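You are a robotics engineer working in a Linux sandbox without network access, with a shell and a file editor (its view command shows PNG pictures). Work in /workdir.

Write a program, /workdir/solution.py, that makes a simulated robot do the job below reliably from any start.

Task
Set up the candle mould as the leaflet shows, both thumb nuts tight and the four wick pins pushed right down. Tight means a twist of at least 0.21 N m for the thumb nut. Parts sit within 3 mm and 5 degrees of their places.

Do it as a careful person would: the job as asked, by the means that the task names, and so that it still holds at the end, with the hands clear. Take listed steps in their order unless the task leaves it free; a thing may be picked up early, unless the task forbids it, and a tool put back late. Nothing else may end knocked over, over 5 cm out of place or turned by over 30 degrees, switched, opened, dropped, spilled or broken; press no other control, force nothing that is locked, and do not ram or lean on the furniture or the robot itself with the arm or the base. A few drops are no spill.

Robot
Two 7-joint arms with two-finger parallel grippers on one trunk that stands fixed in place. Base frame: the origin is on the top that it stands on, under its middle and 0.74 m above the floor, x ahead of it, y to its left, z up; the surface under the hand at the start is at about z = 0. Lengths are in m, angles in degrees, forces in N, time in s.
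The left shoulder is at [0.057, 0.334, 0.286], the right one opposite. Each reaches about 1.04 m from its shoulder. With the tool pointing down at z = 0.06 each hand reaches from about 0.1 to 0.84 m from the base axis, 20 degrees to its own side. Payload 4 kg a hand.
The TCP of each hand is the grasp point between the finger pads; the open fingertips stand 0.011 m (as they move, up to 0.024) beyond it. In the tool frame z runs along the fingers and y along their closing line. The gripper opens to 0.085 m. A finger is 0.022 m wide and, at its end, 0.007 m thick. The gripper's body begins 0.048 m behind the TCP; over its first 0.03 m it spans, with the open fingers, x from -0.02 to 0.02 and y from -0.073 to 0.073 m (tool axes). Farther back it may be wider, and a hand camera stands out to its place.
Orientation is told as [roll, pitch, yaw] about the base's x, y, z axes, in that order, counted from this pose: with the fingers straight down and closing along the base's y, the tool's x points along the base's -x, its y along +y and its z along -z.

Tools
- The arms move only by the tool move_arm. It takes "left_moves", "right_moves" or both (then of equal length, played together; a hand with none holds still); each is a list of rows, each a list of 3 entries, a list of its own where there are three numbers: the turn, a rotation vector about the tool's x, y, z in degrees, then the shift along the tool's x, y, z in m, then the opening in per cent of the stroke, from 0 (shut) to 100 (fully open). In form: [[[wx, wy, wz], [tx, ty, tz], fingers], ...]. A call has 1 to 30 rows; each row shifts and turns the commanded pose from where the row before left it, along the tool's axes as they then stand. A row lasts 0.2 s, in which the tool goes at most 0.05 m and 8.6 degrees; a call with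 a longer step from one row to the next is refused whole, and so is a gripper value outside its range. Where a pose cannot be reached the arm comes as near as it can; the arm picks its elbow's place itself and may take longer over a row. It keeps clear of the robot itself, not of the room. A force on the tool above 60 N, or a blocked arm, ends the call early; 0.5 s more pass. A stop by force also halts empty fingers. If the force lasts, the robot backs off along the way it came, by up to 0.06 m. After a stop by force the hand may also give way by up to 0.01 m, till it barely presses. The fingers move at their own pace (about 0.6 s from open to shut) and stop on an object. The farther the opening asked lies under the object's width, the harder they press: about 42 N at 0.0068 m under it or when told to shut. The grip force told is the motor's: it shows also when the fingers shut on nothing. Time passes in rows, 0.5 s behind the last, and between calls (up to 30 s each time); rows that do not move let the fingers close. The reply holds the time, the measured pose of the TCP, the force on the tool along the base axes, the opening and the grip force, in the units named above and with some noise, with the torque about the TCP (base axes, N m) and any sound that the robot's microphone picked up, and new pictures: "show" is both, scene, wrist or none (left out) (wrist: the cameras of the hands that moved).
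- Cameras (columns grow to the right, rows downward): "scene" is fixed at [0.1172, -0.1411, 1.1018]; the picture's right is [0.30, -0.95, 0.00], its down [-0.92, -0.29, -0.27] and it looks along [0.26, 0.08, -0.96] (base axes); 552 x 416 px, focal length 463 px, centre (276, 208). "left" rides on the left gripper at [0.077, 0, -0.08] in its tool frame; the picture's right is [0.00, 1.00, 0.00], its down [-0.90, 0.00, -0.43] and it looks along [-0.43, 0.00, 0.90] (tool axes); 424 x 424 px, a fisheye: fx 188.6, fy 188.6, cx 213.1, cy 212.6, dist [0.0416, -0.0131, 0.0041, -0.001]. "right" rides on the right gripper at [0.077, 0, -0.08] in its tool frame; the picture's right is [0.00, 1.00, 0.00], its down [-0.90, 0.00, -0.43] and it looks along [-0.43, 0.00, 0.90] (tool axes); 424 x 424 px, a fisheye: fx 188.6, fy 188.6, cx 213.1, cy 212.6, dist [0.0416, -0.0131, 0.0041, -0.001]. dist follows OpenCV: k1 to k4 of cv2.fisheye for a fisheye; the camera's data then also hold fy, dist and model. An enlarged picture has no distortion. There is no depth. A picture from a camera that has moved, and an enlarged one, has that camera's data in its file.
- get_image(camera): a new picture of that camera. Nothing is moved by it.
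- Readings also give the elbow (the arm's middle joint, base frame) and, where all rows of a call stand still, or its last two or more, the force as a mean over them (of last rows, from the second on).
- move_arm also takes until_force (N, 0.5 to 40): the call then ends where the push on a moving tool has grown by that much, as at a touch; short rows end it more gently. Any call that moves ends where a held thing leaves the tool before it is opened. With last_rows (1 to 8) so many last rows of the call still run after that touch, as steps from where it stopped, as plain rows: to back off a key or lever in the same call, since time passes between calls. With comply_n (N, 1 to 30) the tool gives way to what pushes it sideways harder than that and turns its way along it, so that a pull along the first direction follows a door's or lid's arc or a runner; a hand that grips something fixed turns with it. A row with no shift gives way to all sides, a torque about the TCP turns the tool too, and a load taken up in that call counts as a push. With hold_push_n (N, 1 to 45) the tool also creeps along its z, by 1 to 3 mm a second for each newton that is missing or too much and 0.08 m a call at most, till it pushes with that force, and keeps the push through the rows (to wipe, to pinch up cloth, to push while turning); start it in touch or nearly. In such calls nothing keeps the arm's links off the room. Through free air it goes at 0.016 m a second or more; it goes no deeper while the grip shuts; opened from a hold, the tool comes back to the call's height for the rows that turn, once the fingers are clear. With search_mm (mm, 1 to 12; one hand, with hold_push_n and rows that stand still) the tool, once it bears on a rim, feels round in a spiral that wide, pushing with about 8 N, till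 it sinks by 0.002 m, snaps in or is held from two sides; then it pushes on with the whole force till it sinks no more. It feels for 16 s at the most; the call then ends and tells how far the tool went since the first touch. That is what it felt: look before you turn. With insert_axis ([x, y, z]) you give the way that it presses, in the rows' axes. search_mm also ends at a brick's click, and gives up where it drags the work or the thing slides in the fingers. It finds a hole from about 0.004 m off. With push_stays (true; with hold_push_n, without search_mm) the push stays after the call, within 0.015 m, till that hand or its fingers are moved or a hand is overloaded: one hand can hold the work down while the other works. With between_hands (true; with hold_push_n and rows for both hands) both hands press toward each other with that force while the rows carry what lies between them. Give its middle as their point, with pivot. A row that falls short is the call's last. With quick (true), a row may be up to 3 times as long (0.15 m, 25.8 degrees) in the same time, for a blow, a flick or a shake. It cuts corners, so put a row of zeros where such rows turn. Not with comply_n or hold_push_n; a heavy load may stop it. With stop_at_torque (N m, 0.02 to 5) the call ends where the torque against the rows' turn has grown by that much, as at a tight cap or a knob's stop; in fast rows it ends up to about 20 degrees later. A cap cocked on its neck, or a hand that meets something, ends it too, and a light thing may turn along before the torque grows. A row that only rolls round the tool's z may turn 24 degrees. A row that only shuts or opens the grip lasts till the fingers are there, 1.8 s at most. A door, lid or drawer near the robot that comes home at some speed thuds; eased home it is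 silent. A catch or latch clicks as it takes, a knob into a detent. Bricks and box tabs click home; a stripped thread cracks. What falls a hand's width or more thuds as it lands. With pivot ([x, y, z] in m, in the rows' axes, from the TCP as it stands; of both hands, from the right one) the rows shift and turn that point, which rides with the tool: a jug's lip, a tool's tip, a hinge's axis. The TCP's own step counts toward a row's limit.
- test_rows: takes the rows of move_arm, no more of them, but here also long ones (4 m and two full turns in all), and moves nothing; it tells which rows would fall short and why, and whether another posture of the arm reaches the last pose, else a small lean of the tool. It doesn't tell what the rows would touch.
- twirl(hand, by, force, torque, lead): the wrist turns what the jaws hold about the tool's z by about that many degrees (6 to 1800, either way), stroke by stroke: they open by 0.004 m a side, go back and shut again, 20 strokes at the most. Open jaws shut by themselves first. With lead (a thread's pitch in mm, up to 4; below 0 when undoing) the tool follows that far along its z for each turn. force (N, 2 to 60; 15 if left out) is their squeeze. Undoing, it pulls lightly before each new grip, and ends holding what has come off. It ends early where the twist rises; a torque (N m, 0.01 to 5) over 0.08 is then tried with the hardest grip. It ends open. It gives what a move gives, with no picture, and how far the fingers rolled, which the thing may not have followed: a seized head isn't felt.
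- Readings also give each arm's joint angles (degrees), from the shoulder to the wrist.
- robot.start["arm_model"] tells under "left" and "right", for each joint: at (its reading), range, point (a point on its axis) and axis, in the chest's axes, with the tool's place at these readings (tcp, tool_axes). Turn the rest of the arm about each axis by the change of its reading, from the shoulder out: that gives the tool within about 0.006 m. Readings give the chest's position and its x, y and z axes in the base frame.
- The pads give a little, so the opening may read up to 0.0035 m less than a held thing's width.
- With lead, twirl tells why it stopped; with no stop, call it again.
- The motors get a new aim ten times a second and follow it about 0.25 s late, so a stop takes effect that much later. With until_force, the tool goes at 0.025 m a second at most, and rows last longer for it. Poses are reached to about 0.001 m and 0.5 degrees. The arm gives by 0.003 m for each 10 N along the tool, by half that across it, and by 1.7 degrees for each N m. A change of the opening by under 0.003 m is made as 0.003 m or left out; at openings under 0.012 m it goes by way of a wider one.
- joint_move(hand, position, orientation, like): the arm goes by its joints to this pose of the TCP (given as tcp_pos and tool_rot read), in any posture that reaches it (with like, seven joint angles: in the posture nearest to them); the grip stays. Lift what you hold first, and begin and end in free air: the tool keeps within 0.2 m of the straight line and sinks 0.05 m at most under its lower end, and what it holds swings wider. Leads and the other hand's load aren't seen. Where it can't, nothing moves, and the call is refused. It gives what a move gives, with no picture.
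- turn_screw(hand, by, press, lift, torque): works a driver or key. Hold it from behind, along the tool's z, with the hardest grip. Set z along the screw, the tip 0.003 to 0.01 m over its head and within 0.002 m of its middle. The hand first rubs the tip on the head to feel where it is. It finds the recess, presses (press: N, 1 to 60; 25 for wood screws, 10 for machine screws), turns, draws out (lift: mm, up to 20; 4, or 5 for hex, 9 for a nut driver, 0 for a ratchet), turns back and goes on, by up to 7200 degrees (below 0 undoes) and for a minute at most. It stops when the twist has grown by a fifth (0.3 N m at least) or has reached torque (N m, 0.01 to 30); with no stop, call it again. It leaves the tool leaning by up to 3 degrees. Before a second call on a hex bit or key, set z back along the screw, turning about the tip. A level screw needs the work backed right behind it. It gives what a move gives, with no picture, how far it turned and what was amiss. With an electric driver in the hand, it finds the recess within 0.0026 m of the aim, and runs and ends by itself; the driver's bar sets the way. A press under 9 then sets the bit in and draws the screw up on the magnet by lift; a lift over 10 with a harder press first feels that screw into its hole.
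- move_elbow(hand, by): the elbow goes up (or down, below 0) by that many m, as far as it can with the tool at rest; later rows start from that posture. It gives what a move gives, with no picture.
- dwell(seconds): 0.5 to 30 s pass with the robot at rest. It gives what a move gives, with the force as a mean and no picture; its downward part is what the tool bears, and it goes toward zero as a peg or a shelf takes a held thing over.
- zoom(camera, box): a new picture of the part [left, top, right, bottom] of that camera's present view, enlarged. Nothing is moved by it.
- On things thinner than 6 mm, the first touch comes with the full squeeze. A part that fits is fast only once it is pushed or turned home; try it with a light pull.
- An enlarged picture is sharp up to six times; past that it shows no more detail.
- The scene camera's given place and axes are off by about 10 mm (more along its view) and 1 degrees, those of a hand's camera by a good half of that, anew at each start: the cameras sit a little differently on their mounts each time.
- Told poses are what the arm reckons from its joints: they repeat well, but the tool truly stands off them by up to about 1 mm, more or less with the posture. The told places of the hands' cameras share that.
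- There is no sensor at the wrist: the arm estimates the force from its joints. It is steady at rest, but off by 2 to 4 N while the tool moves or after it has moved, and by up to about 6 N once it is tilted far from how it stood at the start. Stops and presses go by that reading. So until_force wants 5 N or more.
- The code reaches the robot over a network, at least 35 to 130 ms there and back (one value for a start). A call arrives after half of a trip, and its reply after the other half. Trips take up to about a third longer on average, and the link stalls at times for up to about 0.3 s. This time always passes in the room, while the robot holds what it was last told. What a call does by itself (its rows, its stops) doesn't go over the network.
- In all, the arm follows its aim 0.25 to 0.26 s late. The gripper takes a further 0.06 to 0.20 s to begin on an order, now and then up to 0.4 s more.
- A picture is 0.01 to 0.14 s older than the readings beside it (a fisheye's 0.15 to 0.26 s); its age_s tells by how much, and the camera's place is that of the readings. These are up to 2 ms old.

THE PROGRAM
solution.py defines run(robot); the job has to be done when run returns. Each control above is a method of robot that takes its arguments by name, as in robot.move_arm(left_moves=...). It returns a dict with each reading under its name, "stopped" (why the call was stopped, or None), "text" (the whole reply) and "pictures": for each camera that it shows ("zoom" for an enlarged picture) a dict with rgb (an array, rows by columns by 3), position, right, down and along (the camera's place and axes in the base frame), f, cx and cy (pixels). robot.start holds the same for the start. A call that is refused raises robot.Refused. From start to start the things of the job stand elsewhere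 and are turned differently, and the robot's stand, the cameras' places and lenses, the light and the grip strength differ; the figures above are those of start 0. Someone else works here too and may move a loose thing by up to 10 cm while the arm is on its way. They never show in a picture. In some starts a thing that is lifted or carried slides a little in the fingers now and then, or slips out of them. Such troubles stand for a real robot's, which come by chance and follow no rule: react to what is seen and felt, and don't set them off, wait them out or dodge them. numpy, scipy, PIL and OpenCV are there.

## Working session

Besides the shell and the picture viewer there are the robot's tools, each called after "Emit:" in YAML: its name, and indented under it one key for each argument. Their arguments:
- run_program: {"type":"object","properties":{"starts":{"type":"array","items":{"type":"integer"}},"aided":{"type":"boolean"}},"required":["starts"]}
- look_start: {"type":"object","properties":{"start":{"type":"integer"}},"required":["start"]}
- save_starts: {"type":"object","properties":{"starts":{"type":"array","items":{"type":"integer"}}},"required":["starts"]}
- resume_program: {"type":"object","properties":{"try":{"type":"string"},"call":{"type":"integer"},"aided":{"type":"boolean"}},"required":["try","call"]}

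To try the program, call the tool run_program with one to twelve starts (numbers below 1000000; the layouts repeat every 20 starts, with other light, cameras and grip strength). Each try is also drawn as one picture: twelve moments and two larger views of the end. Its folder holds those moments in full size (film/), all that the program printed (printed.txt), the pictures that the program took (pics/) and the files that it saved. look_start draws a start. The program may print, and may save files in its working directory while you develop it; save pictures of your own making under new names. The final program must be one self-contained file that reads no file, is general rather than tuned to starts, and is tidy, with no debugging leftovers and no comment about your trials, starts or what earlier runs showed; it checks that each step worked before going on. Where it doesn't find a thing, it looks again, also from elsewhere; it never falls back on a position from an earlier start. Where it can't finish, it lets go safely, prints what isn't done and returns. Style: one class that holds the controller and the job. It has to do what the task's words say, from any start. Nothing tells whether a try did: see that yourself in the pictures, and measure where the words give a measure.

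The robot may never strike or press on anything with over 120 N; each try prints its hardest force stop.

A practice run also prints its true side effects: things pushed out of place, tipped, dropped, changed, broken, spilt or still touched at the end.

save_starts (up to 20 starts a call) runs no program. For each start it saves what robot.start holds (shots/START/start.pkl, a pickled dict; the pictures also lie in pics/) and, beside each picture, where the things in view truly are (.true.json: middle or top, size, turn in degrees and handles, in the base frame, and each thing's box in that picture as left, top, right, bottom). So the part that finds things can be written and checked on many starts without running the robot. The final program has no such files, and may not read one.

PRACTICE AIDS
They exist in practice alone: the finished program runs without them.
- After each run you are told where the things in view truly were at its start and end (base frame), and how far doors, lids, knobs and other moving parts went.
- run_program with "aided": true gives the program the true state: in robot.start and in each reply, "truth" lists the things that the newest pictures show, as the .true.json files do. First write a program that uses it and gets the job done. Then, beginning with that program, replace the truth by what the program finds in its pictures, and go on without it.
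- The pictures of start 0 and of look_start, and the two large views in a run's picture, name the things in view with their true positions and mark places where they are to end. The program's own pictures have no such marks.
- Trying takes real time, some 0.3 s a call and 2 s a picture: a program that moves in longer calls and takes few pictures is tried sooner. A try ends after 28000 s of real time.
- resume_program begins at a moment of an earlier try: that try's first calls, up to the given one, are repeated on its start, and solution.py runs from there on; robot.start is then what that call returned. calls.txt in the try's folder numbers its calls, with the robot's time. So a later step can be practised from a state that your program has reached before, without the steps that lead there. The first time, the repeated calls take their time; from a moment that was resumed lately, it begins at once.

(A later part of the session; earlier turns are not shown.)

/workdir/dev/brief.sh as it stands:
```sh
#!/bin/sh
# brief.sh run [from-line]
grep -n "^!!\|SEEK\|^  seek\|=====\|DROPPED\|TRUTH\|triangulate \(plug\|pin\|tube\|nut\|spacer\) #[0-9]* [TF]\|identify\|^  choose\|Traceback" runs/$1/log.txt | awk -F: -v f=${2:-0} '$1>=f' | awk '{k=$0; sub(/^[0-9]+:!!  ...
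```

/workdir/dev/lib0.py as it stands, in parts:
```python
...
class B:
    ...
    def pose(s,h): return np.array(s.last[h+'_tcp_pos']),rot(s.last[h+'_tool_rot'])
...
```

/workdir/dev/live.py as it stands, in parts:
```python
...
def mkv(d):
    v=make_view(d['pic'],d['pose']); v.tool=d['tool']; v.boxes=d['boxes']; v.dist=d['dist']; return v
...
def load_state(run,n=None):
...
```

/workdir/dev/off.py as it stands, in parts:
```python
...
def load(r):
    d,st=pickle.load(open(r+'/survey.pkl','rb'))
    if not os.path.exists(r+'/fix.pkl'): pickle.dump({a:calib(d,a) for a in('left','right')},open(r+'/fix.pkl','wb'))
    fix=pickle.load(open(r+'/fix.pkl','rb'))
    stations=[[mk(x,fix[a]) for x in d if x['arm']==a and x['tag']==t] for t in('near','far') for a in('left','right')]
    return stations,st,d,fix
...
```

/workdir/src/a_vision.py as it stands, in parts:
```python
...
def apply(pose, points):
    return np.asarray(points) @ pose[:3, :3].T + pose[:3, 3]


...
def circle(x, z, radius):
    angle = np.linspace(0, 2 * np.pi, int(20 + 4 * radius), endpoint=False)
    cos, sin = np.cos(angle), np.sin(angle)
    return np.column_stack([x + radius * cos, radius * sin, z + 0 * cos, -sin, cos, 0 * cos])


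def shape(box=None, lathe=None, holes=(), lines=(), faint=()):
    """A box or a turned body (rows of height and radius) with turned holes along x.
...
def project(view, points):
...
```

View /workdir/v/a.png

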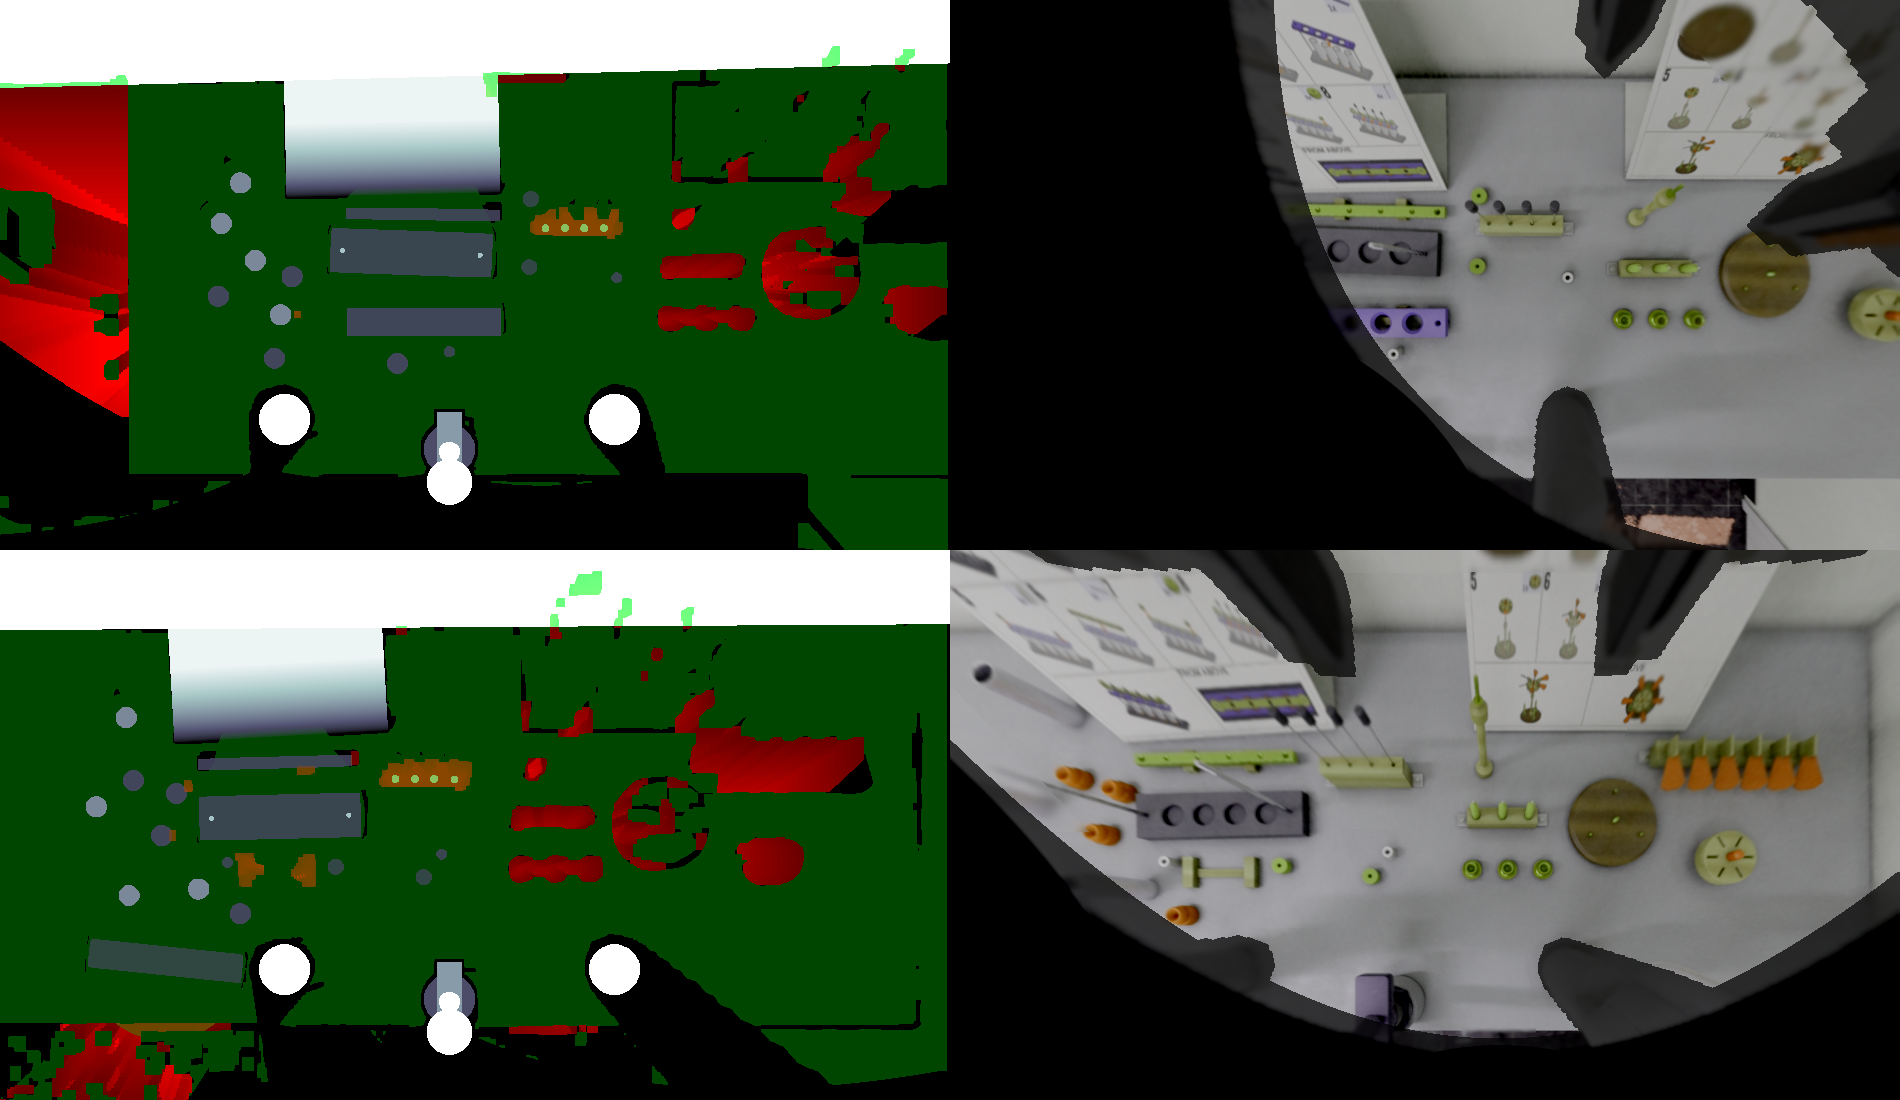

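```bash
cd /workdir && cat > dev/t38.py <<'E'
exec(open('/workdir/dev/live.py').read())
ims=[]
for run in sys.argv[1:]:
    d=f'/workdir/runs/{run}/'; fs=sorted(glob.glob(d+'state*')); s=load_state(run,int(fs[0][-8:-4]))
    for f in sorted(glob.glob(d+'chart*'))[:5]:
        vs,l=pickle.load(open(f,'rb')); v=mkv(vs[0])
        if apply(inv(s.leaflet),v.pose[:3,3])[1]>-.25: continue
        im=cv2.resize(vs[0]['pic']['rgb'][:,:,::-1],None,fx=1.5,fy=1.5,interpolation=cv2.INTER_CUBIC)
        for y in (-.55,-.6,-1.0):
            for h in np.arange(0,.45,.05):
                p=project(v,apply(s.leaflet,(h/1.85+.02,y,h)))*1.5; cv2.circle(im,tuple(int(a) for a in p),2,(0,0,255) if round(h*20)%2 else (255,0,0),-1)
        ims.append(im)
cv2.imwrite('/workdir/v/a.png',np.vstack([np.hstack((ims+ims)[k:k+3]) for k in (0,3)]))
E
python dev/t38.py 020_start133 020_start149 020_start126 020_start146; ls runs/020_start149/film; sed -n '/#1700 /,/#1735 /p' runs/020_start149/log.txt | cut -c1-170 | grep "#"
```

```text
00_0s.png
01_66s.png
02_175s.png
03_363s.png
04_561s.png
05_873s.png
06_1211s.png
07_1504s.png
08_1862s.png
09_2542s.png
10_3144s.png
11_3750s.png
      #1700 t3329 joint l  [-62.  572.  320.6] [ -0.2   0.  171.4] F[-0.1  0.3 -0.8] T[13  7 -7] w85.1 g0 
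      #1701 t3331 joint l  [-77.3 589.4 224.9] [  0.    0.  149.9] F[-0.4  0.4  0.7] T[ 1 -9  1] w85.1 g0 
      #1703 t3333 move_ l  [-77.3 589.6 224.7] [  0.    0.  149.9] F[0.1 1.3 0.6] T[-11  -1   0] w85.1 g0 
    fit triangulate pin #1694 [-17.8 -14.   -0. ][ 0.   0.  -0.5] m0.09 n14
    fit triangulate pin #1694 [-2.7 -4.3  0.6][ 0.8  4.7 -0.5] m0.06 n32
    fit triangulate pin #1694 [-0.3  1.7 -1.4][ 0.2 -2.9 -0.1] m0.09 n43
    fit triangulate pin #1694 [-0.3  0.   0.4][-0.1 -0.   0. ] m0.09 n47
    fit triangulate pin #1694 [0.1 0.1 0. ][ 0. -0. -0.] m0.10 n16
    fit triangulate pin #1699 [-0.1  0.  -0. ][-0.1 -0.   0.1] m0.09 n15
    fit triangulate pin #1704 [-0.   0.1  0. ][ 0.1  0.  -0. ] m0.08 n14
    triangulate pin #1694 False [-83.4 597.1  42. ] lean 135
      #1705 t3338 joint l  [ 59.9 594.7 419.9] [   0.     0.1 -179.4] F[ 0.2  0.4 -1.3] T[ 7 -1 -9] w85.1 g0 
      #1707 t3342 joint r  [ 408.6 -544.4  346.7] [   0.8   -0.8 -164.6] F[-0.9  0.4  0.7] T[ 1 -1 -9] w85.1 g0 
      #1708 t3345 joint r  [ 538.2 -105.6  224.8] [   0.2    0.  -150. ] F[-0.8 -0.4  1.4] T[ -3  19 -10] w85.1 g0 
      #1710 t3347 move_ r  [ 538.2 -105.6  224.8] [   0.1    0.1 -150. ] F[-0.7 -0.4  1.4] T[-6 15 -9] w85.1 g0 
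      #1712 t3352 joint r  [ 407.  -545.9  345.8] [  -0.1   -0.1 -165. ] F[ 0.5 -0.5  0.1] T[  3  15 -16] w85.1 g0 
      #1713 t3355 joint r  [  64.8 -594.2  420. ] [   0.1    0.  -179.5] F[0.7 0.3 0.6] T[ -9  22 -11] w85.1 g0 
      #1715 t3360 joint l  [498.4 520.3 372.9] [ -0.2  -0.7 135.5] F[0.4 0.8 0.2] T[  6  -1 -17] w85.1 g0 
      #1716 t3363 joint l  [ 538.3 -106.3  224.4] [ 0.  -0.3 90.1] F[0.5 1.8 0.5] T[ 1  3 -1] w85.1 g0 
      #1718 t3365 move_ l  [ 538.5 -106.   224.7] [ 0.  -0.3 90.1] F[0.2 1.8 0.5] T[ 2 -1 -1] w85.1 g0 
      #1720 t3370 joint l  [496.5 524.  373.3] [ -0.1  -0.5 134.8] F[ 0.6 -0.1 -1.3] T[ 26  -3 -18] w85.1 g0 
      #1721 t3373 joint l  [ 59.8 594.6 419.4] [   0.2    0.  -179.6] F[1.1 0.8 0.2] T[ 11  -3 -10] w85.1 g0 
      #1723 t3377 joint r  [ 410.3 -543.6  347. ] [  -0.2   -1.2 -104.6] F[-1.1 -0.9  0.1] T[15 -9 -5] w85.1 g0 
      #1724 t3381 joint r  [ 538.6 -105.3  224.5] [ -0.3   0.  -30. ] F[ 0.3 -2.2  2.1] T[32 30  1] w85.1 g0 
      #1726 t3382 move_ r  [ 538.8 -105.6  224.6] [ -0.2   0.  -30. ] F[ 0.2 -2.2  2.1] T[31 30  2] w85.1 g0 
    fit triangulate pin #1711 [-5.1 -6.5  0. ][-0.   0.  -0.1] m0.38 n27
    fit triangulate pin #1711 [  2.5  -0.4 -15.2][-2.9 17.7 -0.8] m0.09 n37
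    fit triangulate pin #1711 [ 0.1 -0.   0.1][ 0.  -0.2  0. ] m0.10 n41
    fit triangulate pin #1711 [-0.   0.3 -0.3][-0.6 -3.2 -0. ] m0.08 n33
    fit triangulate pin #1711 [0.2 0.  0.6][0.4 0.6 0. ] m0.44 n24
    fit triangulate pin #1719 [-0.4  0.4 -0.1][-0.  0. -0.] m0.05 n7
    fit triangulate pin #1727 [0.2 0.  0. ][-0. -0. -0.] m0.06 n11
    triangulate pin #1711 False [ 550.1 -100.4  195.4] lean 29
      #1728 t3387 joint r  [ 407.5 -546.5  346.5] [  -0.1    0.1 -104.9] F[ 0.1 -1.1  2.2] T[-13  21 -22] w85.1 g0 
      #1729 t3390 joint r  [  64.8 -594.1  419.4] [   0.     0.  -179.6] F[ 0.3 -1.5  0.1] T[ 22  27 -32] w85.1 g0 
      #1731 t3404 joint l  [167.8 764.9 420. ] [-0.1  0.1 45.1] F[-0.7 -0.8 -1.1] T[ 29 -19  -7] w85.1 g0 
      #1733 t3406 move_ l  [167.7 764.8 420.1] [-0.1  0.1 45.1] F[-0.8 -0.9 -1. ] T[ 30 -20  -7] w85.1 g0 
      #1741 t3416 joint l  [-214.9  861.7  224.4] [ 0.  -0.2 -0.1] F[1.3 0.5 0.1] T[11 15 -9] w85.1 g0 
      #1743 t3418 move_ l  [-214.7  861.7  224.8] [ 0.  -0.2 -0.1] F[1.3 0.6 0.2] T[11 16 -8] w85.1 g0 
      #1745 t3425 joint l  [-215.1  860.9  224.7] [  -0.2   -0.1 -119.7] F[0.  1.  0.1] T[  1 -17  -4] w85.1 g0 
      #1747 t3427 move_ l  [-215.1  860.9  224.7] [  -0.2   -0.1 -119.7] F[-0.1  1.3  0.2] T[ -4 -18  -4] w85.1 g0 
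      #1749 t3432 joint l  [-215.1  860.9  224.9] [  0.   -0.1 149.9] F[ 1.   0.5 -1.4] T[ 6 11  0] w85.1 g0 
      #1751 t3434 move_ l  [-215.   860.9  224.7] [  0.   -0.1 150. ] F[ 1.1  0.4 -1.4] T[ 8 13  0] w85.1 g0 
    fit triangulate pin #1744 [ 5.2 13.4 -0. ][ 0.  -0.  -9.2] m0.07 n12
    fit triangulate pin #1744 [-1.   2.2  1.6][ 0.  -7.8  0. ] m0.08 n20
    fit triangulate pin #1744 [ 3.7  3.7 -5.5][-1.3 -6.1  1.3] m0.09 n27
    fit triangulate pin #1744 [-0.1  0.6 -3.9][0.  0.9 0. ] m0.12 n36
    fit triangulate pin #1744 [ 0.1 -0.3  0. ][-0.2 -0.   0.1] m0.10 n16
    fit triangulate pin #1748 [-0.1  0.   0. ][ 0.  0. -0.] m0.12 n17
    fit triangulate pin #1752 [ 0.2 -0.1 -0.1][-0. -0.  0.] m0.06 n2
    triangulate pin #1744 False [-234.5  890.3   53.6] lean 152
      #1753 t3441 joint l  [-37.4 583.8 320.1] [   0.2    0.3 -142.2] F[-0.7  1.2 -0.1] T[  1  -3 -10] w85.1 g0 
      #1754 t3443 joint l  [-18.5 560.7 224.9] [   0.    -0.3 -120.1] F[-0.2  1.2 -1. ] T[-6 -8  4] w85.1 g0 
      #1756 t3445 move_ l  [-18.6 560.9 225.2] [   0.    -0.2 -120.2] F[ 0.  1. -1.] T[-3 -5  5] w85.1 g0 
      #1758 t3452 joint l  [-18.7 560.6 224.4] [ 0.   0.1 -0.1] F[0.1 1.3 0.8] T[-6  1 -8] w85.1 g0 
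      #1760 t3454 move_ l  [-18.7 560.6 224.4] [ 0.   0.1 -0.1] F[0.2 1.4 0.7] T[-7  3 -8] w85.1 g0 
      #1762 t3460 joint l  [-19.  560.8 224.8] [-0.1  0.1 89.8] F[ 0.8  1.1 -0.6] T[  6 -18   1] w85.1 g0 
      #1764 t3461 move_ l  [-19.  560.8 224.8] [-0.1  0.1 89.8] F[ 0.8  1.2 -0.6] T[  5 -17   2] w85.1 g0 
    fit triangulate pin #1757 [-11.5  -2.3  -0. ][ 0.  -0.  10.6] m0.07 n10
    fit triangulate pin #1757 [ 6.3  5.6 -0.3][ 2.5 11.7  3. ] m0.06 n23
    fit triangulate pin #1757 [3.6 2.5 6.9][1.5 6.7 1.3] m0.14 n44
    fit triangulate pin #1757 [-0.1  0.  -0. ][ 0.  -0.1  0. ] m0.16 n49
    fit triangulate pin #1757 [0.1 0.  0. ][0. 0. 0.] m0.37 n38
    fit triangulate pin #1761 [-0. -0. -0.][ 0. -0.  0.] m0.04 n4
    fit triangulate pin #1765 [ 0.1 -0.3  0.1][ 0. -0.  0.] m0.08 n7
    triangulate pin #1757 False [-14.6 548.4 162. ] lean 16
      #1766 t3469 joint l  [-49.1 492.5 225.3] [-0.1  0.  -0.2] F[-0.4  1.6 -0.5] T[ -6 -13   0] w85.1 g0 
      #1768 t3471 move_ l  [-49.1 492.5 225.2] [-0.1  0.  -0.1] F[-0.2  1.3 -0.5] T[ -3 -10   0] w85.1 g0 
      #1770 t3478 joint l  [-49.3 492.7 224.7] [  -0.2    0.  -119.9] F[ 0.6 -0.1 -0.4] T[ 5  4 -4] w85.1 g0 
      #1772 t3480 move_ l  [-49.3 492.7 224.7] [  -0.2    0.  -119.9] F[ 0.7 -0.1  0. ] T[ 6  5 -4] w85.1 g0 
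      #1774 t3486 joint l  [-49.2 492.7 224.8] [ -0.1  -0.2 150.2] F[0.8 1.1 0.1] T[ 2 -2 -5] w85.1 g0 
      #1776 t3488 move_ l  [-49.2 492.7 224.8] [ -0.1  -0.2 150.2] F[0.6 0.8 0.1] T[ 7 -5 -5] w85.1 g0 
    fit triangulate pin #1769 [ -1.2 -20.2  -0. ][ 0.  -0.   9.1] m0.05 n8
    fit triangulate pin #1769 [ -0.9  -0.  -26.2][0.  1.1 0. ] m0.09 n34
    fit triangulate pin #1769 [ 2.5 -0.6 -3.3][-0.3 -0.2 -0.6] m0.10 n41
    fit triangulate pin #1769 [ 0.1 -0.  -0.1][0. 0. 0.] m0.09 n37
    fit triangulate pin #1769 [-0.  -0.2 -0. ][-0. -0. -0.] m0.09 n15
    fit triangulate pin #1773 [-0.7 -0.7 -0.1][-0.   0.  -0.1] m0.06 n9
    fit triangulate pin #1777 [ 0.   0.  -0.1][-0.1  0.  -0.2] m0.17 n18
    triangulate pin #1769 False [-41.1 508.1 108. ] lean 39
      #1778 t3491 move_ l  [-49.2 492.7 224.8] [ -0.1  -0.2 150.2] F[0.9 1.2 0.2] T[ 2 -1 -6] w26.0 g0 
      #1779 t3496 joint l  [312.5 564.1 246.8] [  0.1  -0.7 105. ] F[-0.5  1.   0.6] T[ 15  -9 -17] w26.0 g0 
      #1780 t3500 joint l  [441.1  29.7 224.8] [ 0.  -0.1 59.8] F[ 0.5  0.1 -0.7] T[ 12   9 -14] w26.0 g0 
    fit locate pin #1782 [ 1.2 -1.6  0.1][-0.4  1.5  0. ] m0.90 n122
      #1783 t3502 move_ l  [442.4  29.  225. ] [ 0.   0.  60.4] F[-0.6  0.7 -0.5] T[  5  -9 -16] w26.0 g0 
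      #1784 t3504 move_ l until=9 [441.8  28.5 198.8] [ 0.  -0.1 59.8] F[ 0.1 -0.9  0. ] T[ 40  -1 -16] w26.0 g0 
    fit locate pin #1785 [-0.1 -0.2  0.1][-0.3  1.4  0. ] m0.85 n106
      #1786 t3506 move_ l until=9 [441.9  28.9 169. ] [ 0.  -0.1 59.9] F[ 1.6 -0.6  1. ] T[28 12  1] w26.0 g0 
      #1787 t3508 move_ l  [441.8  28.9 169.1] [ 0.1  0.  59.8] F[ 1.7 -0.7  1.2] T[33 15  1] w14.1 g40 
      #1788 t3509 move_ l  [442.1  28.5 189.3] [ 0.   0.  59.9] F[0.8 0.6 0. ] T[20 37 -9] w14.1 g41 
      #1789 t3510 move_ l  [441.5  29.3 363.2] [ 0.  -0.1 59.8] F[-0.2  0.2 -0.8] T[  8 -21 -12] w14.1 g40 
      #1790 t3513 joint l  [367.4 249.4 362.9] [ 0.2  0.1 91.5] F[1.6 0.6 0. ] T[20 12 -7] w14.1 g41 
    fit look_in_hand pin #1792 [-0.  -0.1  0.3][-1.4  0.   0. ] m0.52 n86
    fit locate_base base #1793 [-1.1  0.6 -0.3][ 0. -0.  0.] m0.80 n1179
      #1795 t3516 move_ l  [367.5 248.7 361.3] [ 1.   0.1 91.4] F[ 0.  -0.2 -0.9] T[ 30 -10  -7] w14.1 g41 
    pin_swing #1796 7.2
      #1797 t3517 move_ l  [367.6 246.4 361.1] [ 1.4 -7.2 91.5] F[-0.9  0.9 -0.2] T[ 13 -28 -15] w14.1 g41 
    pin_swing #1798 8.2
      #1799 t3519 move_ l  [367.9 244.1 361.6] [  1.8 -15.5  91.5] F[0.5 0.6 0.2] T[ 11   0 -19] w14.1 g41 
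    pin_swing #1800 9.4
      #1801 t3522 move_ l until=9 [367.6 240.8 322.4] [  1.4 -24.7  91.1] F[-0.1  0.1  0.1] T[ 17 -13 -18] w14.1 g41 
    fit look_in_hand pin #1802 [ 0.  -0.2  0.9][-1. -0.  0.] m0.31 n57
      #1803 t3523 move_ l until=9 [368.4 241.6 318.4] [  1.4 -24.7  91.7] F[ 0.2 -0.5  0.2] T[ 24   1 -14] w14.1 g41 
      #1804 t3524 move_ l until=9 [367.7 240.7 317.4] [  1.4 -24.7  91.7] F[-0.4  0.2  0.3] T[ 12 -14 -18] w14.1 g41 
      #1805 t3525 move_ l until=9 [367.6 240.9 318.5] [  1.  -25.   91.3] F[ 1.3 -0.3  0.9] T[ 22  11 -11] w14.1 g41 
      #1806 t3526 move_ l until=9 [367.8 241.6 317.7] [  1.8 -25.   91.5] F[ 0.4 -2.   0.4] T[ 47  -6 -14] w14.1 g41 
      #1807 t3528 move_ l until=7 [368.  241.2 304.7] [  1.4 -24.7  91.7] F[-1.1 -0.8 -0.2] T[ 33 -34 -14] w14.1 g41 
    fit look_in_hand pin #1808 [ 0.  -0.3  0.8][0.2 0.  0. ] m0.39 n71
      #1809 t3530 move_ l until=7 [367.4 241.3 301.3] [  1.4 -24.7  91.7] F[-0.7 -1.4  0.1] T[ 36 -28 -14] w14.1 g40 stopped in row 3 (left hand): TOUCH
    fit look_in_hand pin #1810 [0.  0.3 1.2][ 1.1 -0.  -0. ] m0.26 n47
      #1811 t3531 move_ l until=12 [367.8 239.7 299.7] [  1.4 -24.7  91.7] F[ 0.2 -1.3 -0.2] T[ 39 -15  -7] w14.1 g41 stopped in row 4 (left hand): TOUCH
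    fit look_in_hand pin #1812 [ 0.  -0.2  2. ][-1. -0.  0.] m0.29 n50
      #1813 t3534 move_ l  [368.6 241.1 296.4] [  1.4 -24.7  91.7] F[ 0.1  0.3 -0.1] T[28 -9 -3] w14.1 g42 
      #1814 t3538 move_ l until=12 [368.8 236.8 230.8] [  1.2 -24.4  91.2] F[-0.4 -0.6  0.3] T[ 28  -9 -20] w13.6 g41 stopped in row 19 (left hand): TOUCH
    fit look_in_hand pin #1815 [ 0.  -0.1  5.2][-0.1  0.  -0. ] m0.19 n23
      #1816 t3540 move_ l  [369.  236.  228.8] [  1.1 -24.4  91.1] F[ 0.2 -2.4 -0.6] T[ 38  -8 -13] w13.6 g41 
      #1817 t3542 move_ l until=12 [369.3 231.6 215.6] [  1.  -23.9  91. ] F[-0.9  1.1 -0.1] T[  5 -14 -15] w13.6 g41 stopped in row 6 (left hand): TOUCH
    fit look_in_hand pin #1818 [-0.   0.1 -5.5][-0.1  0.  -0. ] m0.13 n11
      #1819 t3548 move_ l until=14 [367.6 240.8 323.8] [  1.3 -24.7  91.4] F[-0.6 -0.2 -2.3] T[ 39  -8 -24] w13.6 g41 
      #1820 t3549 move_ l  [367.7 240.6 344. ] [  1.3 -24.7  91.4] F[ 0.2 -1.3 -1.8] T[ 54  -3 -15] w13.6 g40 
      #1821 t3550 move_ l  [367.6 240.5 361.4] [  1.3 -24.7  91.3] F[ 0.4  0.1 -1.5] T[ 26  -2 -15] w13.6 g40 
      #1822 t3552 joint l  [367.3 248.6 362.3] [ 0.1  0.3 91.7] F[0.8 1.5 0.8] T[ 3 -3  2] w13.6 g40 
    fit look_in_hand pin #1824 [ 0.  -0.1  1.4][-1. -0. -0.] m0.20 n33
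    fit locate_base base #1825 [-0.  -0.5 -0.4][ 0. -0. -0.] m0.73 n1026
      #1827 t3556 move_ l  [368.1 241.  360.2] [  1.3 -24.9  91.2] F[-0.2  0.8 -1.3] T[ 11  -7 -12] w13.6 g41 
    pin_swing #1828 9.0
      #1829 t3557 move_ l  [368.5 238.2 358.3] [  1.3 -34.1  91.6] F[-0.2  0.1  0.6] T[ -2  -1 -18] w13.6 g41 
    pin_swing #1830 10.0
      #1831 t3558 move_ l  [368.4 236.9 356.7] [  1.6 -43.4  91.6] F[-0.1 -0.5  0.1] T[ 15   6 -12] w13.6 g41 
    pin_swing #1832 11.0
      #1833 t3561 move_ l until=9 [368.2 234.8 317.5] [  1.2 -55.1  91.4] F[-1.4 -1.2  0. ] T[ 20 -15 -27] w13.6 g41 
    fit look_in_hand pin #1834 [ 0.  -0.1 -3.8][-0.8 -0.   0. ] m0.26 n40
      #1835 t3563 move_ l until=9 [368.9 234.5 311.9] [  1.6 -54.7  91. ] F[-1.2 -1.3  1.2] T[  6 -12 -21] w13.6 g41 
      #1836 t3565 move_ l until=7 [368.7 234.  298.4] [  1.6 -54.7  91.6] F[-0.7 -0.4  0.8] T[  5 -14 -16] w13.6 g41 
    fit look_in_hand pin #1837 [ 0.  0. -6.][ 0.4 -0.   0. ] m0.30 n42
      #1838 t3571 move_ l until=7 [370.1 234.4 188.1] [  1.6 -54.7  91.6] F[-2.1 -2.2  2.2] T[  2 -25 -42] w13.6 g41 stopped in row 30 (left hand): TOUCH
    fit look_in_hand pin #1839 [ 0.  0. -4.][ 0. -0.  0.] m0.42 n5
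      #1840 t3573 move_ l until=12 [370.4 234.1 187.8] [  1.  -55.   91.6] F[-2.1 -0.6  0.8] T[ -5 -29 -37] w13.6 g41 stopped in row 3 (left hand): TOUCH
    fit look_in_hand pin #1841 [ 0.  -0.  -2.6][ 0. -0.  0.] m0.33 n4
      #1842 t3575 move_ l  [370.4 234.4 187.3] [  0.8 -55.2  91.7] F[-1.8 -2.3  6.8] T[ 20 -23 -38] w13.6 g41 
      #1843 t3576 move_ l until=12 [370.1 234.5 186.1] [  0.9 -55.2  91.7] F[-2.5 -1.4  1. ] T[-10 -26 -36] w13.6 g41 stopped in row 3 (left hand): TOUCH
    fit look_in_hand pin #1844 [-0.   0.   0.5][ 0.  0. -0.] m0.50 n7
      #1845 t3578 move_ l  [370.2 234.7 186.3] [  1.5 -54.7  91.3] F[-2.8 -1.7  0.7] T[  0 -33 -35] w24.4 g0 
      #1846 t3578 move_ l  [369.9 235.  206.5] [  1.4 -54.7  91.3] F[-2.  -1.  -0.8] T[ 18 -30 -43] w24.4 g0 
      #1847 t3579 move_ l  [370.  234.7 225.1] [  1.4 -54.6  91.3] F[-1.2 -1.   0. ] T[  8 -24 -43] w24.4 g0 
      #1848 t3582 joint l  [368.2 248.4 225.1] [ -0.1   0.1 150. ] F[ 0.   0.7 -0.8] T[  8 -19 -15] w24.4 g0 
      #1850 t3584 move_ l  [367.9 248.3 224.9] [ -0.1   0.  149.9] F[ 0.   0.6 -0.7] T[  8 -20 -14] w85.1 g0 
    fit locate_base base #1851 [1.1 0.3 0.5][-0.   0.   0.1] m0.77 n852
    fit inspect pin #1853 [-2.1 -2.6 -0.4][ 0.2 -0.2  0. ] m0.24 n18
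      #1854 t3587 joint l  [367.5 249.5 224.7] [ -0.1   0.1 149.9] F[-0.7  1.1 -0.2] T[  5 -29 -16] w85.1 g0 
      #1856 t3589 move_ l  [367.5 249.4 224.7] [ -0.1   0.  149.9] F[-1.1  1.1 -0.2] T[  3 -35 -16] w85.1 g0 
    identify pin #1857 at [367.6 249.3  19.5] floor 154 cpu 0 None
      #1858 t3594 joint l  [ 59.8 594.9 420.2] [  -0.1    0.1 -179.8] F[ 0.5  0.6 -1. ] T[12  3 -2] w85.1 g0 
      #1860 t3600 joint r  [ 480.3 -395.9  453.3] [   0.2   -1.  -112.3] F[0.2 0.  2.4] T[-10  13 -12] w85.1 g0 
      #1861 t3604 joint r  [250.9 195.4 420.4] [ -0.1  -0.3 -44.8] F[-1.1 -0.6  0.4] T[ 12  -1 -11] w85.1 g0 
      #1863 t3606 move_ r  [251.2 195.1 420.3] [ -0.2  -0.2 -44.8] F[-1.  -0.7  0.4] T[ 15  -4 -12] w85.1 g0 
      #1871 t3609 joint r  [444.1  62.7 420.1] [ -0.2  -0.1 -44.8] F[-0.5 -0.7  1.3] T[-12  -3 -13] w85.1 g0 
      #1873 t3611 move_ r  [443.4  63.  420.2] [ -0.2  -0.1 -44.7] F[-0.5 -0.5  1.3] T[ -7  -9 -18] w85.1 g0 
      #1881 t3617 joint r  [  77.4 -177.5  431.3] [ -0.1  -0.3 -53. ] F[ 1.4 -0.9  1.9] T[ -4  44 -20] w85.1 g0 
      #1882 t3620 joint r  [ -20.8 -199.9  431.1] [  0.3  -0.1 -60.1] F[1.  0.5 0.6] T[-14  40   4] w85.1 g0 
      #1883 t3623 joint r  [ -44.8 -159.9  224.5] [  0.    0.  -60.1] F[ 0.  -0.5  0.8] T[-16  42 -18] w85.1 g0 
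      #1885 t3625 move_ r  [ -44.5 -159.8  224.7] [  0.    0.1 -60.1] F[ 0.1 -0.5  0.8] T[-17  44 -22] w85.1 g0 
      #1887 t3632 joint r  [ -44.3 -160.   224.8] [-0.1  0.  60. ] F[ 0.2 -0.2  1.3] T[-7 29  6] w85.1 g0 
      #1889 t3634 move_ r  [ -44.3 -160.   224.8] [-0.1  0.  60. ] F[ 0.2 -0.3  1.4] T[-6 32  7] w85.1 g0 
      #1891 t3647 joint r  [ -44.5 -159.7  225. ] [  -0.2    0.1 -179.9] F[-0.5  0.4  0.5] T[-23   9 -17] w85.1 g0 
      #1893 t3649 move_ r  [ -44.5 -159.7  225. ] [  -0.2    0.1 -179.9] F[-0.5  0.3  0.5] T[-22  10 -16] w85.1 g0 
    fit triangulate pin #1886 [ 0.1 -5.9 -0. ][ 0. -0.  5.] m0.07 n10
    fit triangulate pin #1886 [ 4.5 -4.2 -0.6][-1.1 19.7 -2. ] m0.06 n20
    fit triangulate pin #1886 [-2.1 -0.7 -0.7][0.  3.4 0. ] m0.15 n54
    fit triangulate pin #1886 [-0.1  0.1  0. ][-0.1 -0.1 -0.1] m0.14 n49
    fit triangulate pin #1886 [0. 0. 0.][0. 0. 0.] m0.04 n4
    fit triangulate pin #1890 [0.  0.1 0. ][-0.  0. -0.] m0.04 n5
    fit triangulate pin #1894 [ 0. -0.  0.][-0. -0. -0.] m0.34 n38
    triangulate pin #1886 False [ -36.9 -130.5   64.9] lean 39
      #1895 t3657 joint r  [ 296.7 -261.   319.6] [  -0.1   -0.1 -179.9] F[0.2 0.3 1.3] T[-12  19 -13] w85.1 g0 
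      #1896 t3663 joint r  [  64.6 -594.2  420.7] [   0.    -0.1 -179.9] F[ 0.5 -1.3  1. ] T[-2 33  4] w85.1 g0 
      #1898 t3669 joint l  [263.  366.9 224.6] [   0.     0.2 -179.9] F[ 1.2  1.1 -0.4] T[10 10 -6] w85.1 g0 
      #1900 t3670 move_ l  [263.  367.  224.7] [   0.     0.2 -179.9] F[ 1.3  1.2 -0.2] T[ 7 11 -7] w85.1 g0 
      #1902 t3678 joint l  [263.4 366.6 224.6] [  0.2   0.2 -60.1] F[ 0.6  0.5 -0.1] T[23 -1 -2] w85.1 g0 
      #1904 t3680 move_ l  [263.3 366.6 224.6] [  0.2   0.2 -60.1] F[ 0.5  0.6 -0.1] T[22 -4 -2] w85.1 g0 
      #1906 t3693 joint l  [263.3 366.  224.6] [ 0.  -0.2 60.1] F[ 0.6 -0.3  0.9] T[24 23  2] w85.1 g0 
      #1908 t3695 move_ l  [263.3 366.  224.6] [ 0.  -0.2 60.1] F[ 0.6 -0.6  1. ] T[28 23  2] w85.1 g0 
    fit triangulate pin #1901 [15.8  4.6  0. ][-0.   0.   1.4] m0.55 n86
    fit triangulate pin #1901 [ 0.5 -0.1  9.9][-0.  23.7 -0.1] m0.32 n146
    fit triangulate pin #1901 [ 0.5  0.1 -6.6][0.  5.5 0. ] m0.35 n157
    fit triangulate pin #1901 [-0.  -0.1 -0.5][-0.   0.5 -0. ] m0.37 n161
    fit triangulate pin #1901 [ 0.7 -0.1  0.2][-0.  0. -0.] m0.74 n92
    fit triangulate pin #1905 [-1.2  1.  -0.7][-0.2 -0.2 -0.4] m0.19 n31
    fit triangulate pin #1909 [-0.1  0.2 -0.1][-0.  -0.  -0.1] m0.25 n44
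    triangulate pin #1901 False [266.5 411.4  10. ] lean 58
      #1910 t3698 joint l  [263.4 305.4 224.5] [ 0.  -0.3 60.1] F[ 0.   0.2 -0.7] T[14  3 -6] w85.1 g0 
      #1912 t3700 move_ l  [263.6 305.9 224.7] [ 0.  -0.2 60.1] F[ 0.2  0.2 -0.6] T[15  5 -6] w85.1 g0 
      #1914 t3707 joint l  [263.7 305.9 224.4] [  0.2   0.1 179.8] F[-0.1  0.2  0.5] T[8 2 2] w85.1 g0 
      #1916 t3709 move_ l  [263.7 305.9 224.4] [  0.2   0.1 179.7] F[0.  0.3 0.2] T[7 5 2] w85.1 g0 
      #1918 t3717 joint l  [263.8 306.5 225. ] [  0.    0.1 -60.1] F[ 0.6 -0.2 -0.6] T[13  3  1] w85.1 g0 
      #1920 t3718 move_ l  [263.8 306.5 225. ] [  0.    0.1 -60.1] F[ 0.8 -0.2 -0.5] T[13  5  2] w85.1 g0 
    fit triangulate pin #1913 [-11.5   3.7   0. ][-0. -0. -0.] m0.43 n78
    fit triangulate pin #1913 [ 0.2 -3.6  7.3][-0.1  0.5 -1.1] m0.29 n154
    fit triangulate pin #1913 [1.5 3.6 6.1][0.2 3.4 1.1] m0.41 n206
    fit triangulate pin #1913 [-0.   0.   0.3][ 0.  -0.2  0. ] m0.43 n215
    fit triangulate pin #1913 [-0.   0.1  0. ][0.  0.1 0. ] m0.40 n72
    fit triangulate pin #1917 [ 0.5 -0.   0. ][-0.  -0.  -0.1] m0.43 n63
    fit triangulate pin #1921 [-0.2 -0.1  0.1][-0.  0. -0.] m0.36 n66
    triangulate pin #1913 False [261.7 290.4  -7.4] lean 90
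      #1922 t3734 joint l  [370.6 426.  419.9] [-0.2  0.  45.3] F[-0.7  0.  -1.2] T[ 18 -21 -10] w85.1 g0 
      #1924 t3736 move_ l  [370.6 425.9 419.9] [-0.2  0.  45.3] F[-1.   0.1 -1.1] T[ 17 -26  -9] w85.1 g0 
      #1932 t3744 joint l  [711.8  25.9 284.7] [  0.2 -40.1   0. ] F[-1.7  2.2  0.8] T[ -6   9 -13] w85.1 g0 
      #1933 t3746 joint l  [711.9  25.4 225. ] [  0.1 -40.1   0. ] F[-2.2  2.4  2.3] T[-4  7 -8] w85.1 g0 
      #1935 t3747 move_ l  [712.   25.6 225.2] [  0.1 -40.    0. ] F[-2.   2.5  2.4] T[-4  9 -8] w85.1 g0 
      #1937 t3748 joint l  [712.   25.6 225.2] [  0.1 -40.    0. ] F[-2.3  2.2  2.5] T[-1  7 -4] w85.1 g0 
```

View /workdir/v/a.png

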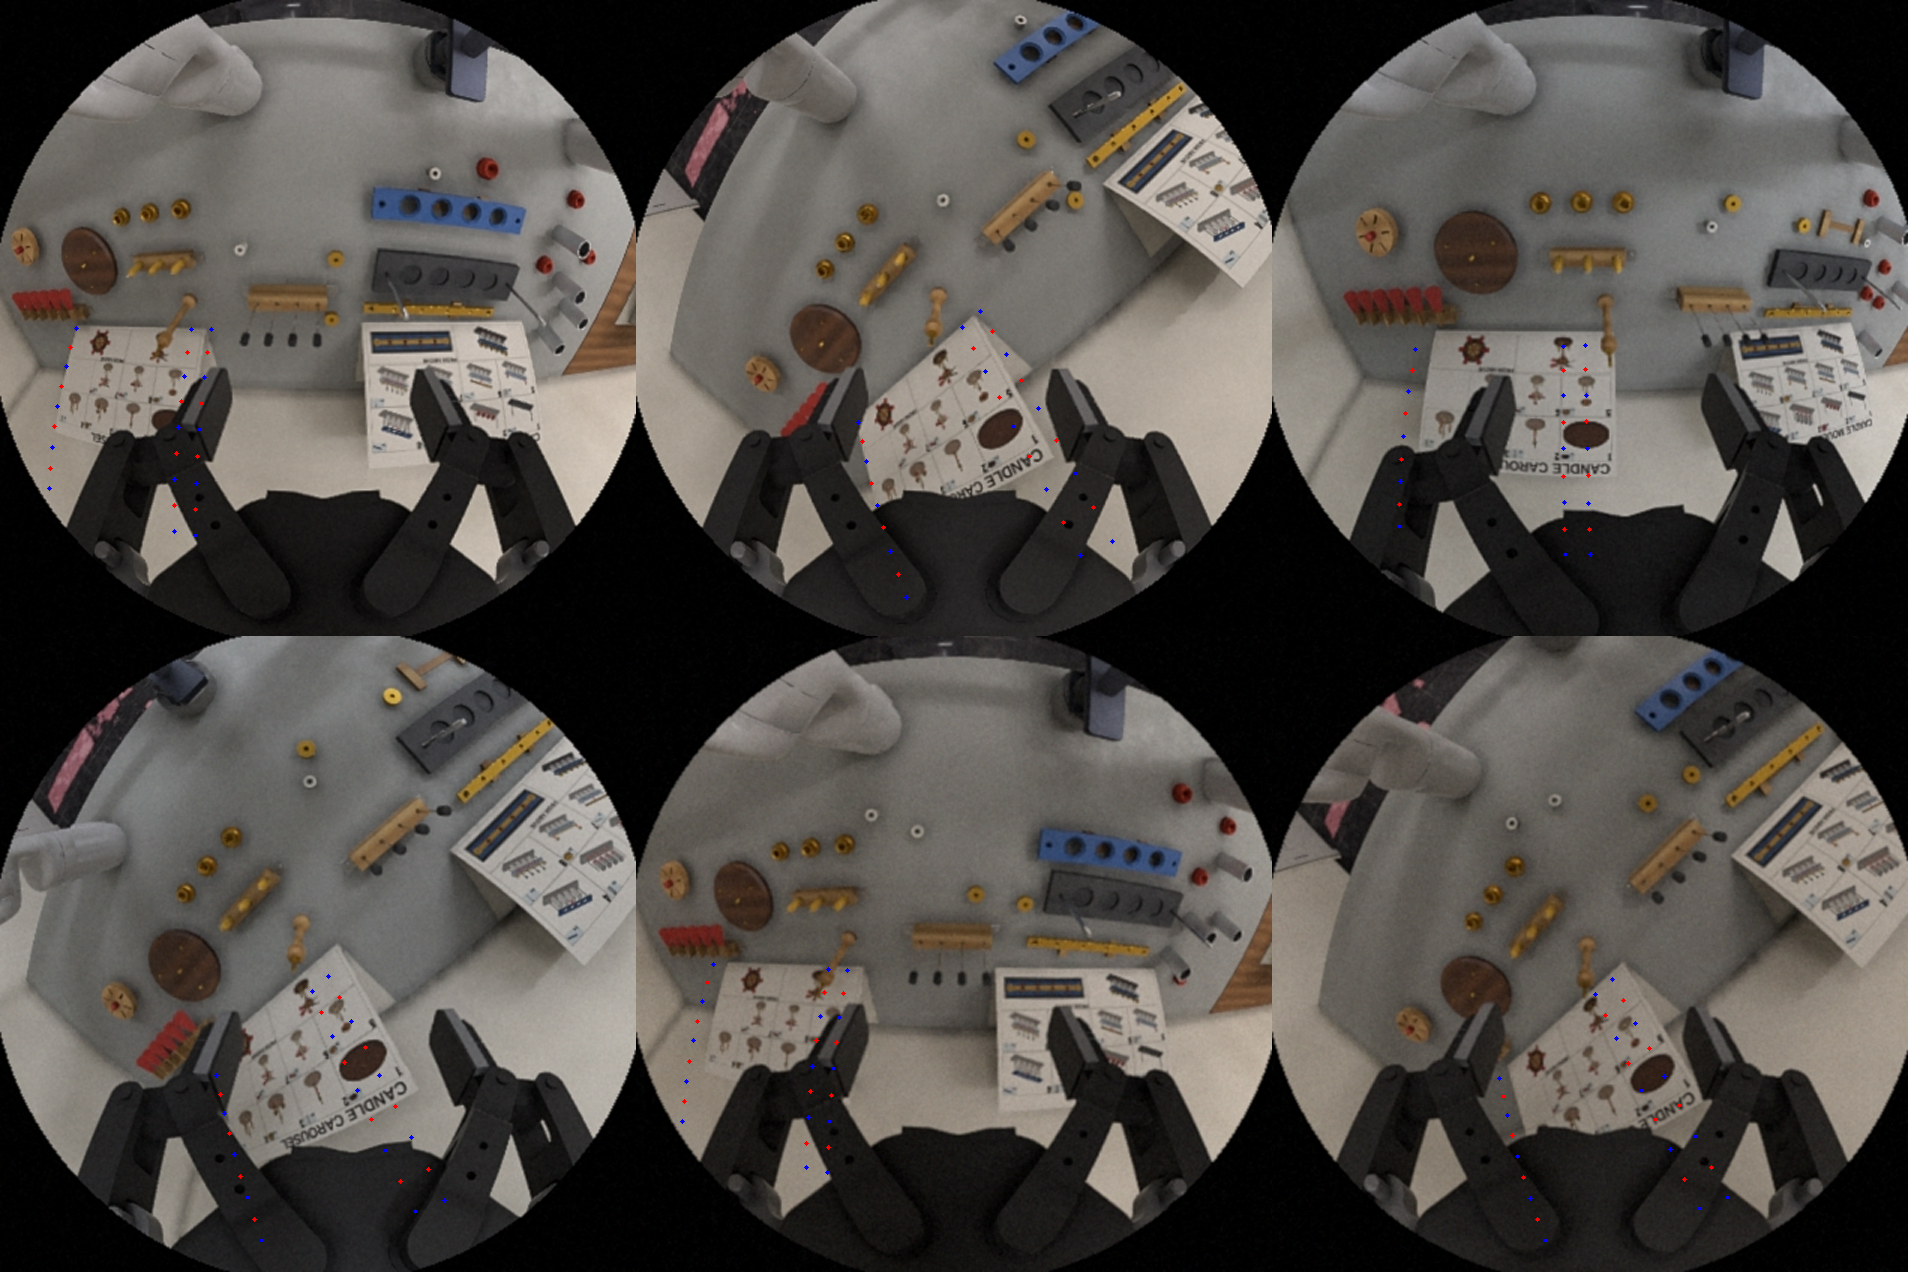

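```bash
cd /workdir && python - <<'E'
import cv2,numpy as np,pickle
a=[cv2.imread(f'runs/020_start149/t{n}.jpg') for n in (1901,1913)]
w=max(x.shape[1] for x in a); cv2.imwrite('v/a.png',cv2.resize(np.vstack([np.pad(x,((0,0),(0,w-x.shape[1]),(0,0))) for x in a]),None,fx=.8,fy=.8))
d=pickle.load(open('runs/020_start149/t1901.pkl','rb'))
print([(t['centre'],t['size']) for t in d[4] if 'pin' in t['name']]); print(np.round(d[2],3))
E
grep -n "suspects" runs/020_start149/log.txt | tail -3 | cut -c1-300
```

```text
[([0.43, 0.238, 0.005], [0.014, 0.014, 0.155]), ([0.368, 0.319, 0.159], [0.014, 0.014, 0.155]), ([0.366, 0.318, 0.166], [0.014, 0.014, 0.155]), ([0.441, -0.009, 0.084], [0.014, 0.014, 0.155]), ([0.365, 0.341, 0.149], [0.305, 0.02, 0.01])]
[[-0.001 -1.    -0.009  0.264]
 [ 0.059 -0.009  0.998  0.249]
 [-0.998  0.     0.059  0.004]
 [ 0.     0.     0.     1.   ]]
1792:  suspects 1s pin False [ -31 -139   67]61 [263 394  12]87 [264 278   5]93 [378 352 154]0 [454 228 154]0 [438  -4 154]0 [362 208 154]0 [396 350 154]0 [346 350 154]0 [508 144 154]0
1841:  suspects 2s pin False [ -31 -139   67]61 [721 -39  27]90 [717   0  30]105 [422  91   0]130 [421 115  17]88 [293 323 137]15 [413  32  50]50 [265 306  12]165 [421 -10  12]92 [404  42 222]53
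1863:    self.examine(kind, self.suspects(charts[-6:], kind, len(charts) > 5))
```

View /workdir/v/a.png

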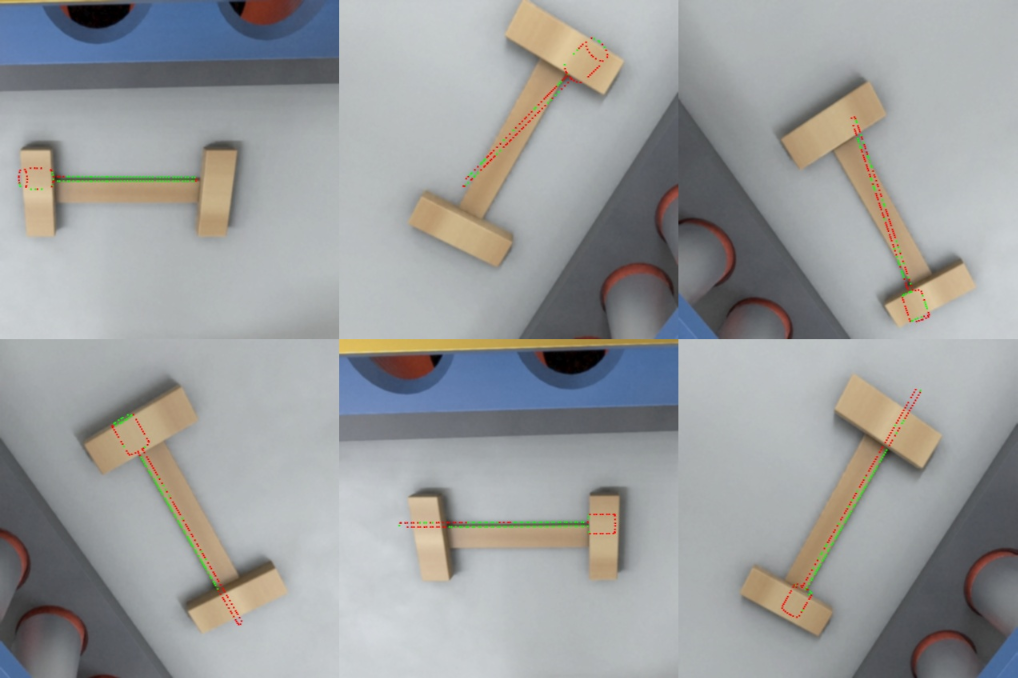

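```bash
cd /workdir && grep "joint l" runs/020_start139/log.txt | sed 's/\[/ /g;s/\]/ /g' | awk '$6>250 {printf "%s(%d,%d,%d) ", $1,$5,$6,$7}' | cut -c1-1200; echo; dev/brief.sh 020_start146 0 170 | tail -14; dev/brief.sh 020_start136 0 170 | grep -A6 "tube is not" | head -40
```

```text
#343(208,304,430) #344(71,481,430) #345(-122,520,420) #421(196,394,430) #486(207,298,430) #487(73,480,430) #488(-122,519,420) #546(88,478,430) #547(204,283,430) #603(209,306,430) #604(70,481,430) #605(-123,519,420) #789(84,479,430) #790(208,300,430) #801(208,306,430) #802(70,480,430) #803(-122,520,419) #893(96,476,429) #894(198,267,430) #905(200,273,430) #906(81,479,430) #907(-123,519,420) #951(93,477,430) #952(195,398,429) #964(191,405,430) #965(81,479,430) #966(-122,520,419) #1026(167,436,430) #1037(156,446,430) #1038(-122,519,419) #1085(92,478,430) #1096(77,480,430) #1097(-122,519,419) #1140(-31,450,430) #1141(255,381,429) #1152(258,294,428) #1153(93,477,430) #1154(-122,519,420) #1203(90,478,430) #1204(202,277,430) #1221(189,252,430) #1222(163,440,430) #1223(210,335,430) #1235(116,470,430) #1236(-123,520,419) #1250(13,474,430) #1251(163,440,224) #1275(205,288,430) #1276(158,444,429) #1277(180,471,285) #1278(179,471,224) #1282(179,471,225) #1286(179,471,224) #1290(163,348,224) #1328(190,405,430) #1329(81,479,430) #1330(-122,519,419) #1380(95,476,430) #1381(198,268,430) #1392(200,273,430) #1393(82,480,430) #1394(-123,520,419) 

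522: seek 3s spacer [ 260.5 -296.5 12. ] missing 0
523: choose 28s right cost 20.9 pick 7.0 put 0.0 w20 tilt -60 spacer at [ 260.9 -320.6 10. ] lean 90
564: install 33s spacer 137.5 done at call 560, t 1020, real 2080 cpu 209
565: choose 1s left cost 1.5 pick 1.0 put 0.0 w20 tilt 0 bar at [461. 104.9 11.6] lean 1
577:DROPPED bar [403.8 118.4 226.6]
578:TRUTH [('pin guide bar', [0.437, 0.109, 0.005], [0.0, 0.01])]
579:!! take: dropped on purpose
581: SEEK bar [403.8 118.4 12. ]
586: seek 5s bar [403.8 118.4 12. ] missing 0
587: choose 1s left cost 6.8 pick 6.2 put 0.0 w20 tilt 0 bar at [433.1 109.6 11.5] lean 0
597:!! fetch: the bar is not gripped properly
602: choose 1s left cost 7.5 pick 6.2 put 0.0 w20 tilt 0 bar at [440.4 111.1 5.9] lean 8
610:!! fetch: the hand cannot get at the bar
615:!! choose: no bar can be reached
381:!! fetch: the tube is not where it was
386: SEEK tube [256. 367.2 20. ]
389: identify tube #461 at [256. 367.2 20. ] floor 0 cpu 2 [255.3 375.8 19.9] lean 90 askew False m0.93 n143
390: seek 3s tube [256. 367.2 20. ] missing 0
391: choose 1s left cost 10.3 pick 2.0 put 0.0 w40 tilt -30 tube at [213.2 359.7 19.8] lean 90
395:!! fetch: the tube is not where it was
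398: SEEK tube [255.3 375.8 19.9]
401: identify tube #469 at [255.3 375.8 19.9] floor 0 cpu 2 [254.9 376.4 19.7] lean 90 askew False m0.93 n215
402: seek 3s tube [255.3 375.8 19.9] missing 0
403: choose 15s left cost 17.3 pick 0.0 put 2.0 w40 tilt 45 tube at [212.9 360.3 19.8] lean 90 SPOT [341.4 313.5] lean 0
421: choose 1s left cost 0.4 pick 0.0 put 0.0 w40 tilt 0 tube at [342. 313.4 0. ] lean 0
453: install 21s tube 90 done at call 518, t 985, real 1929 cpu 222
```

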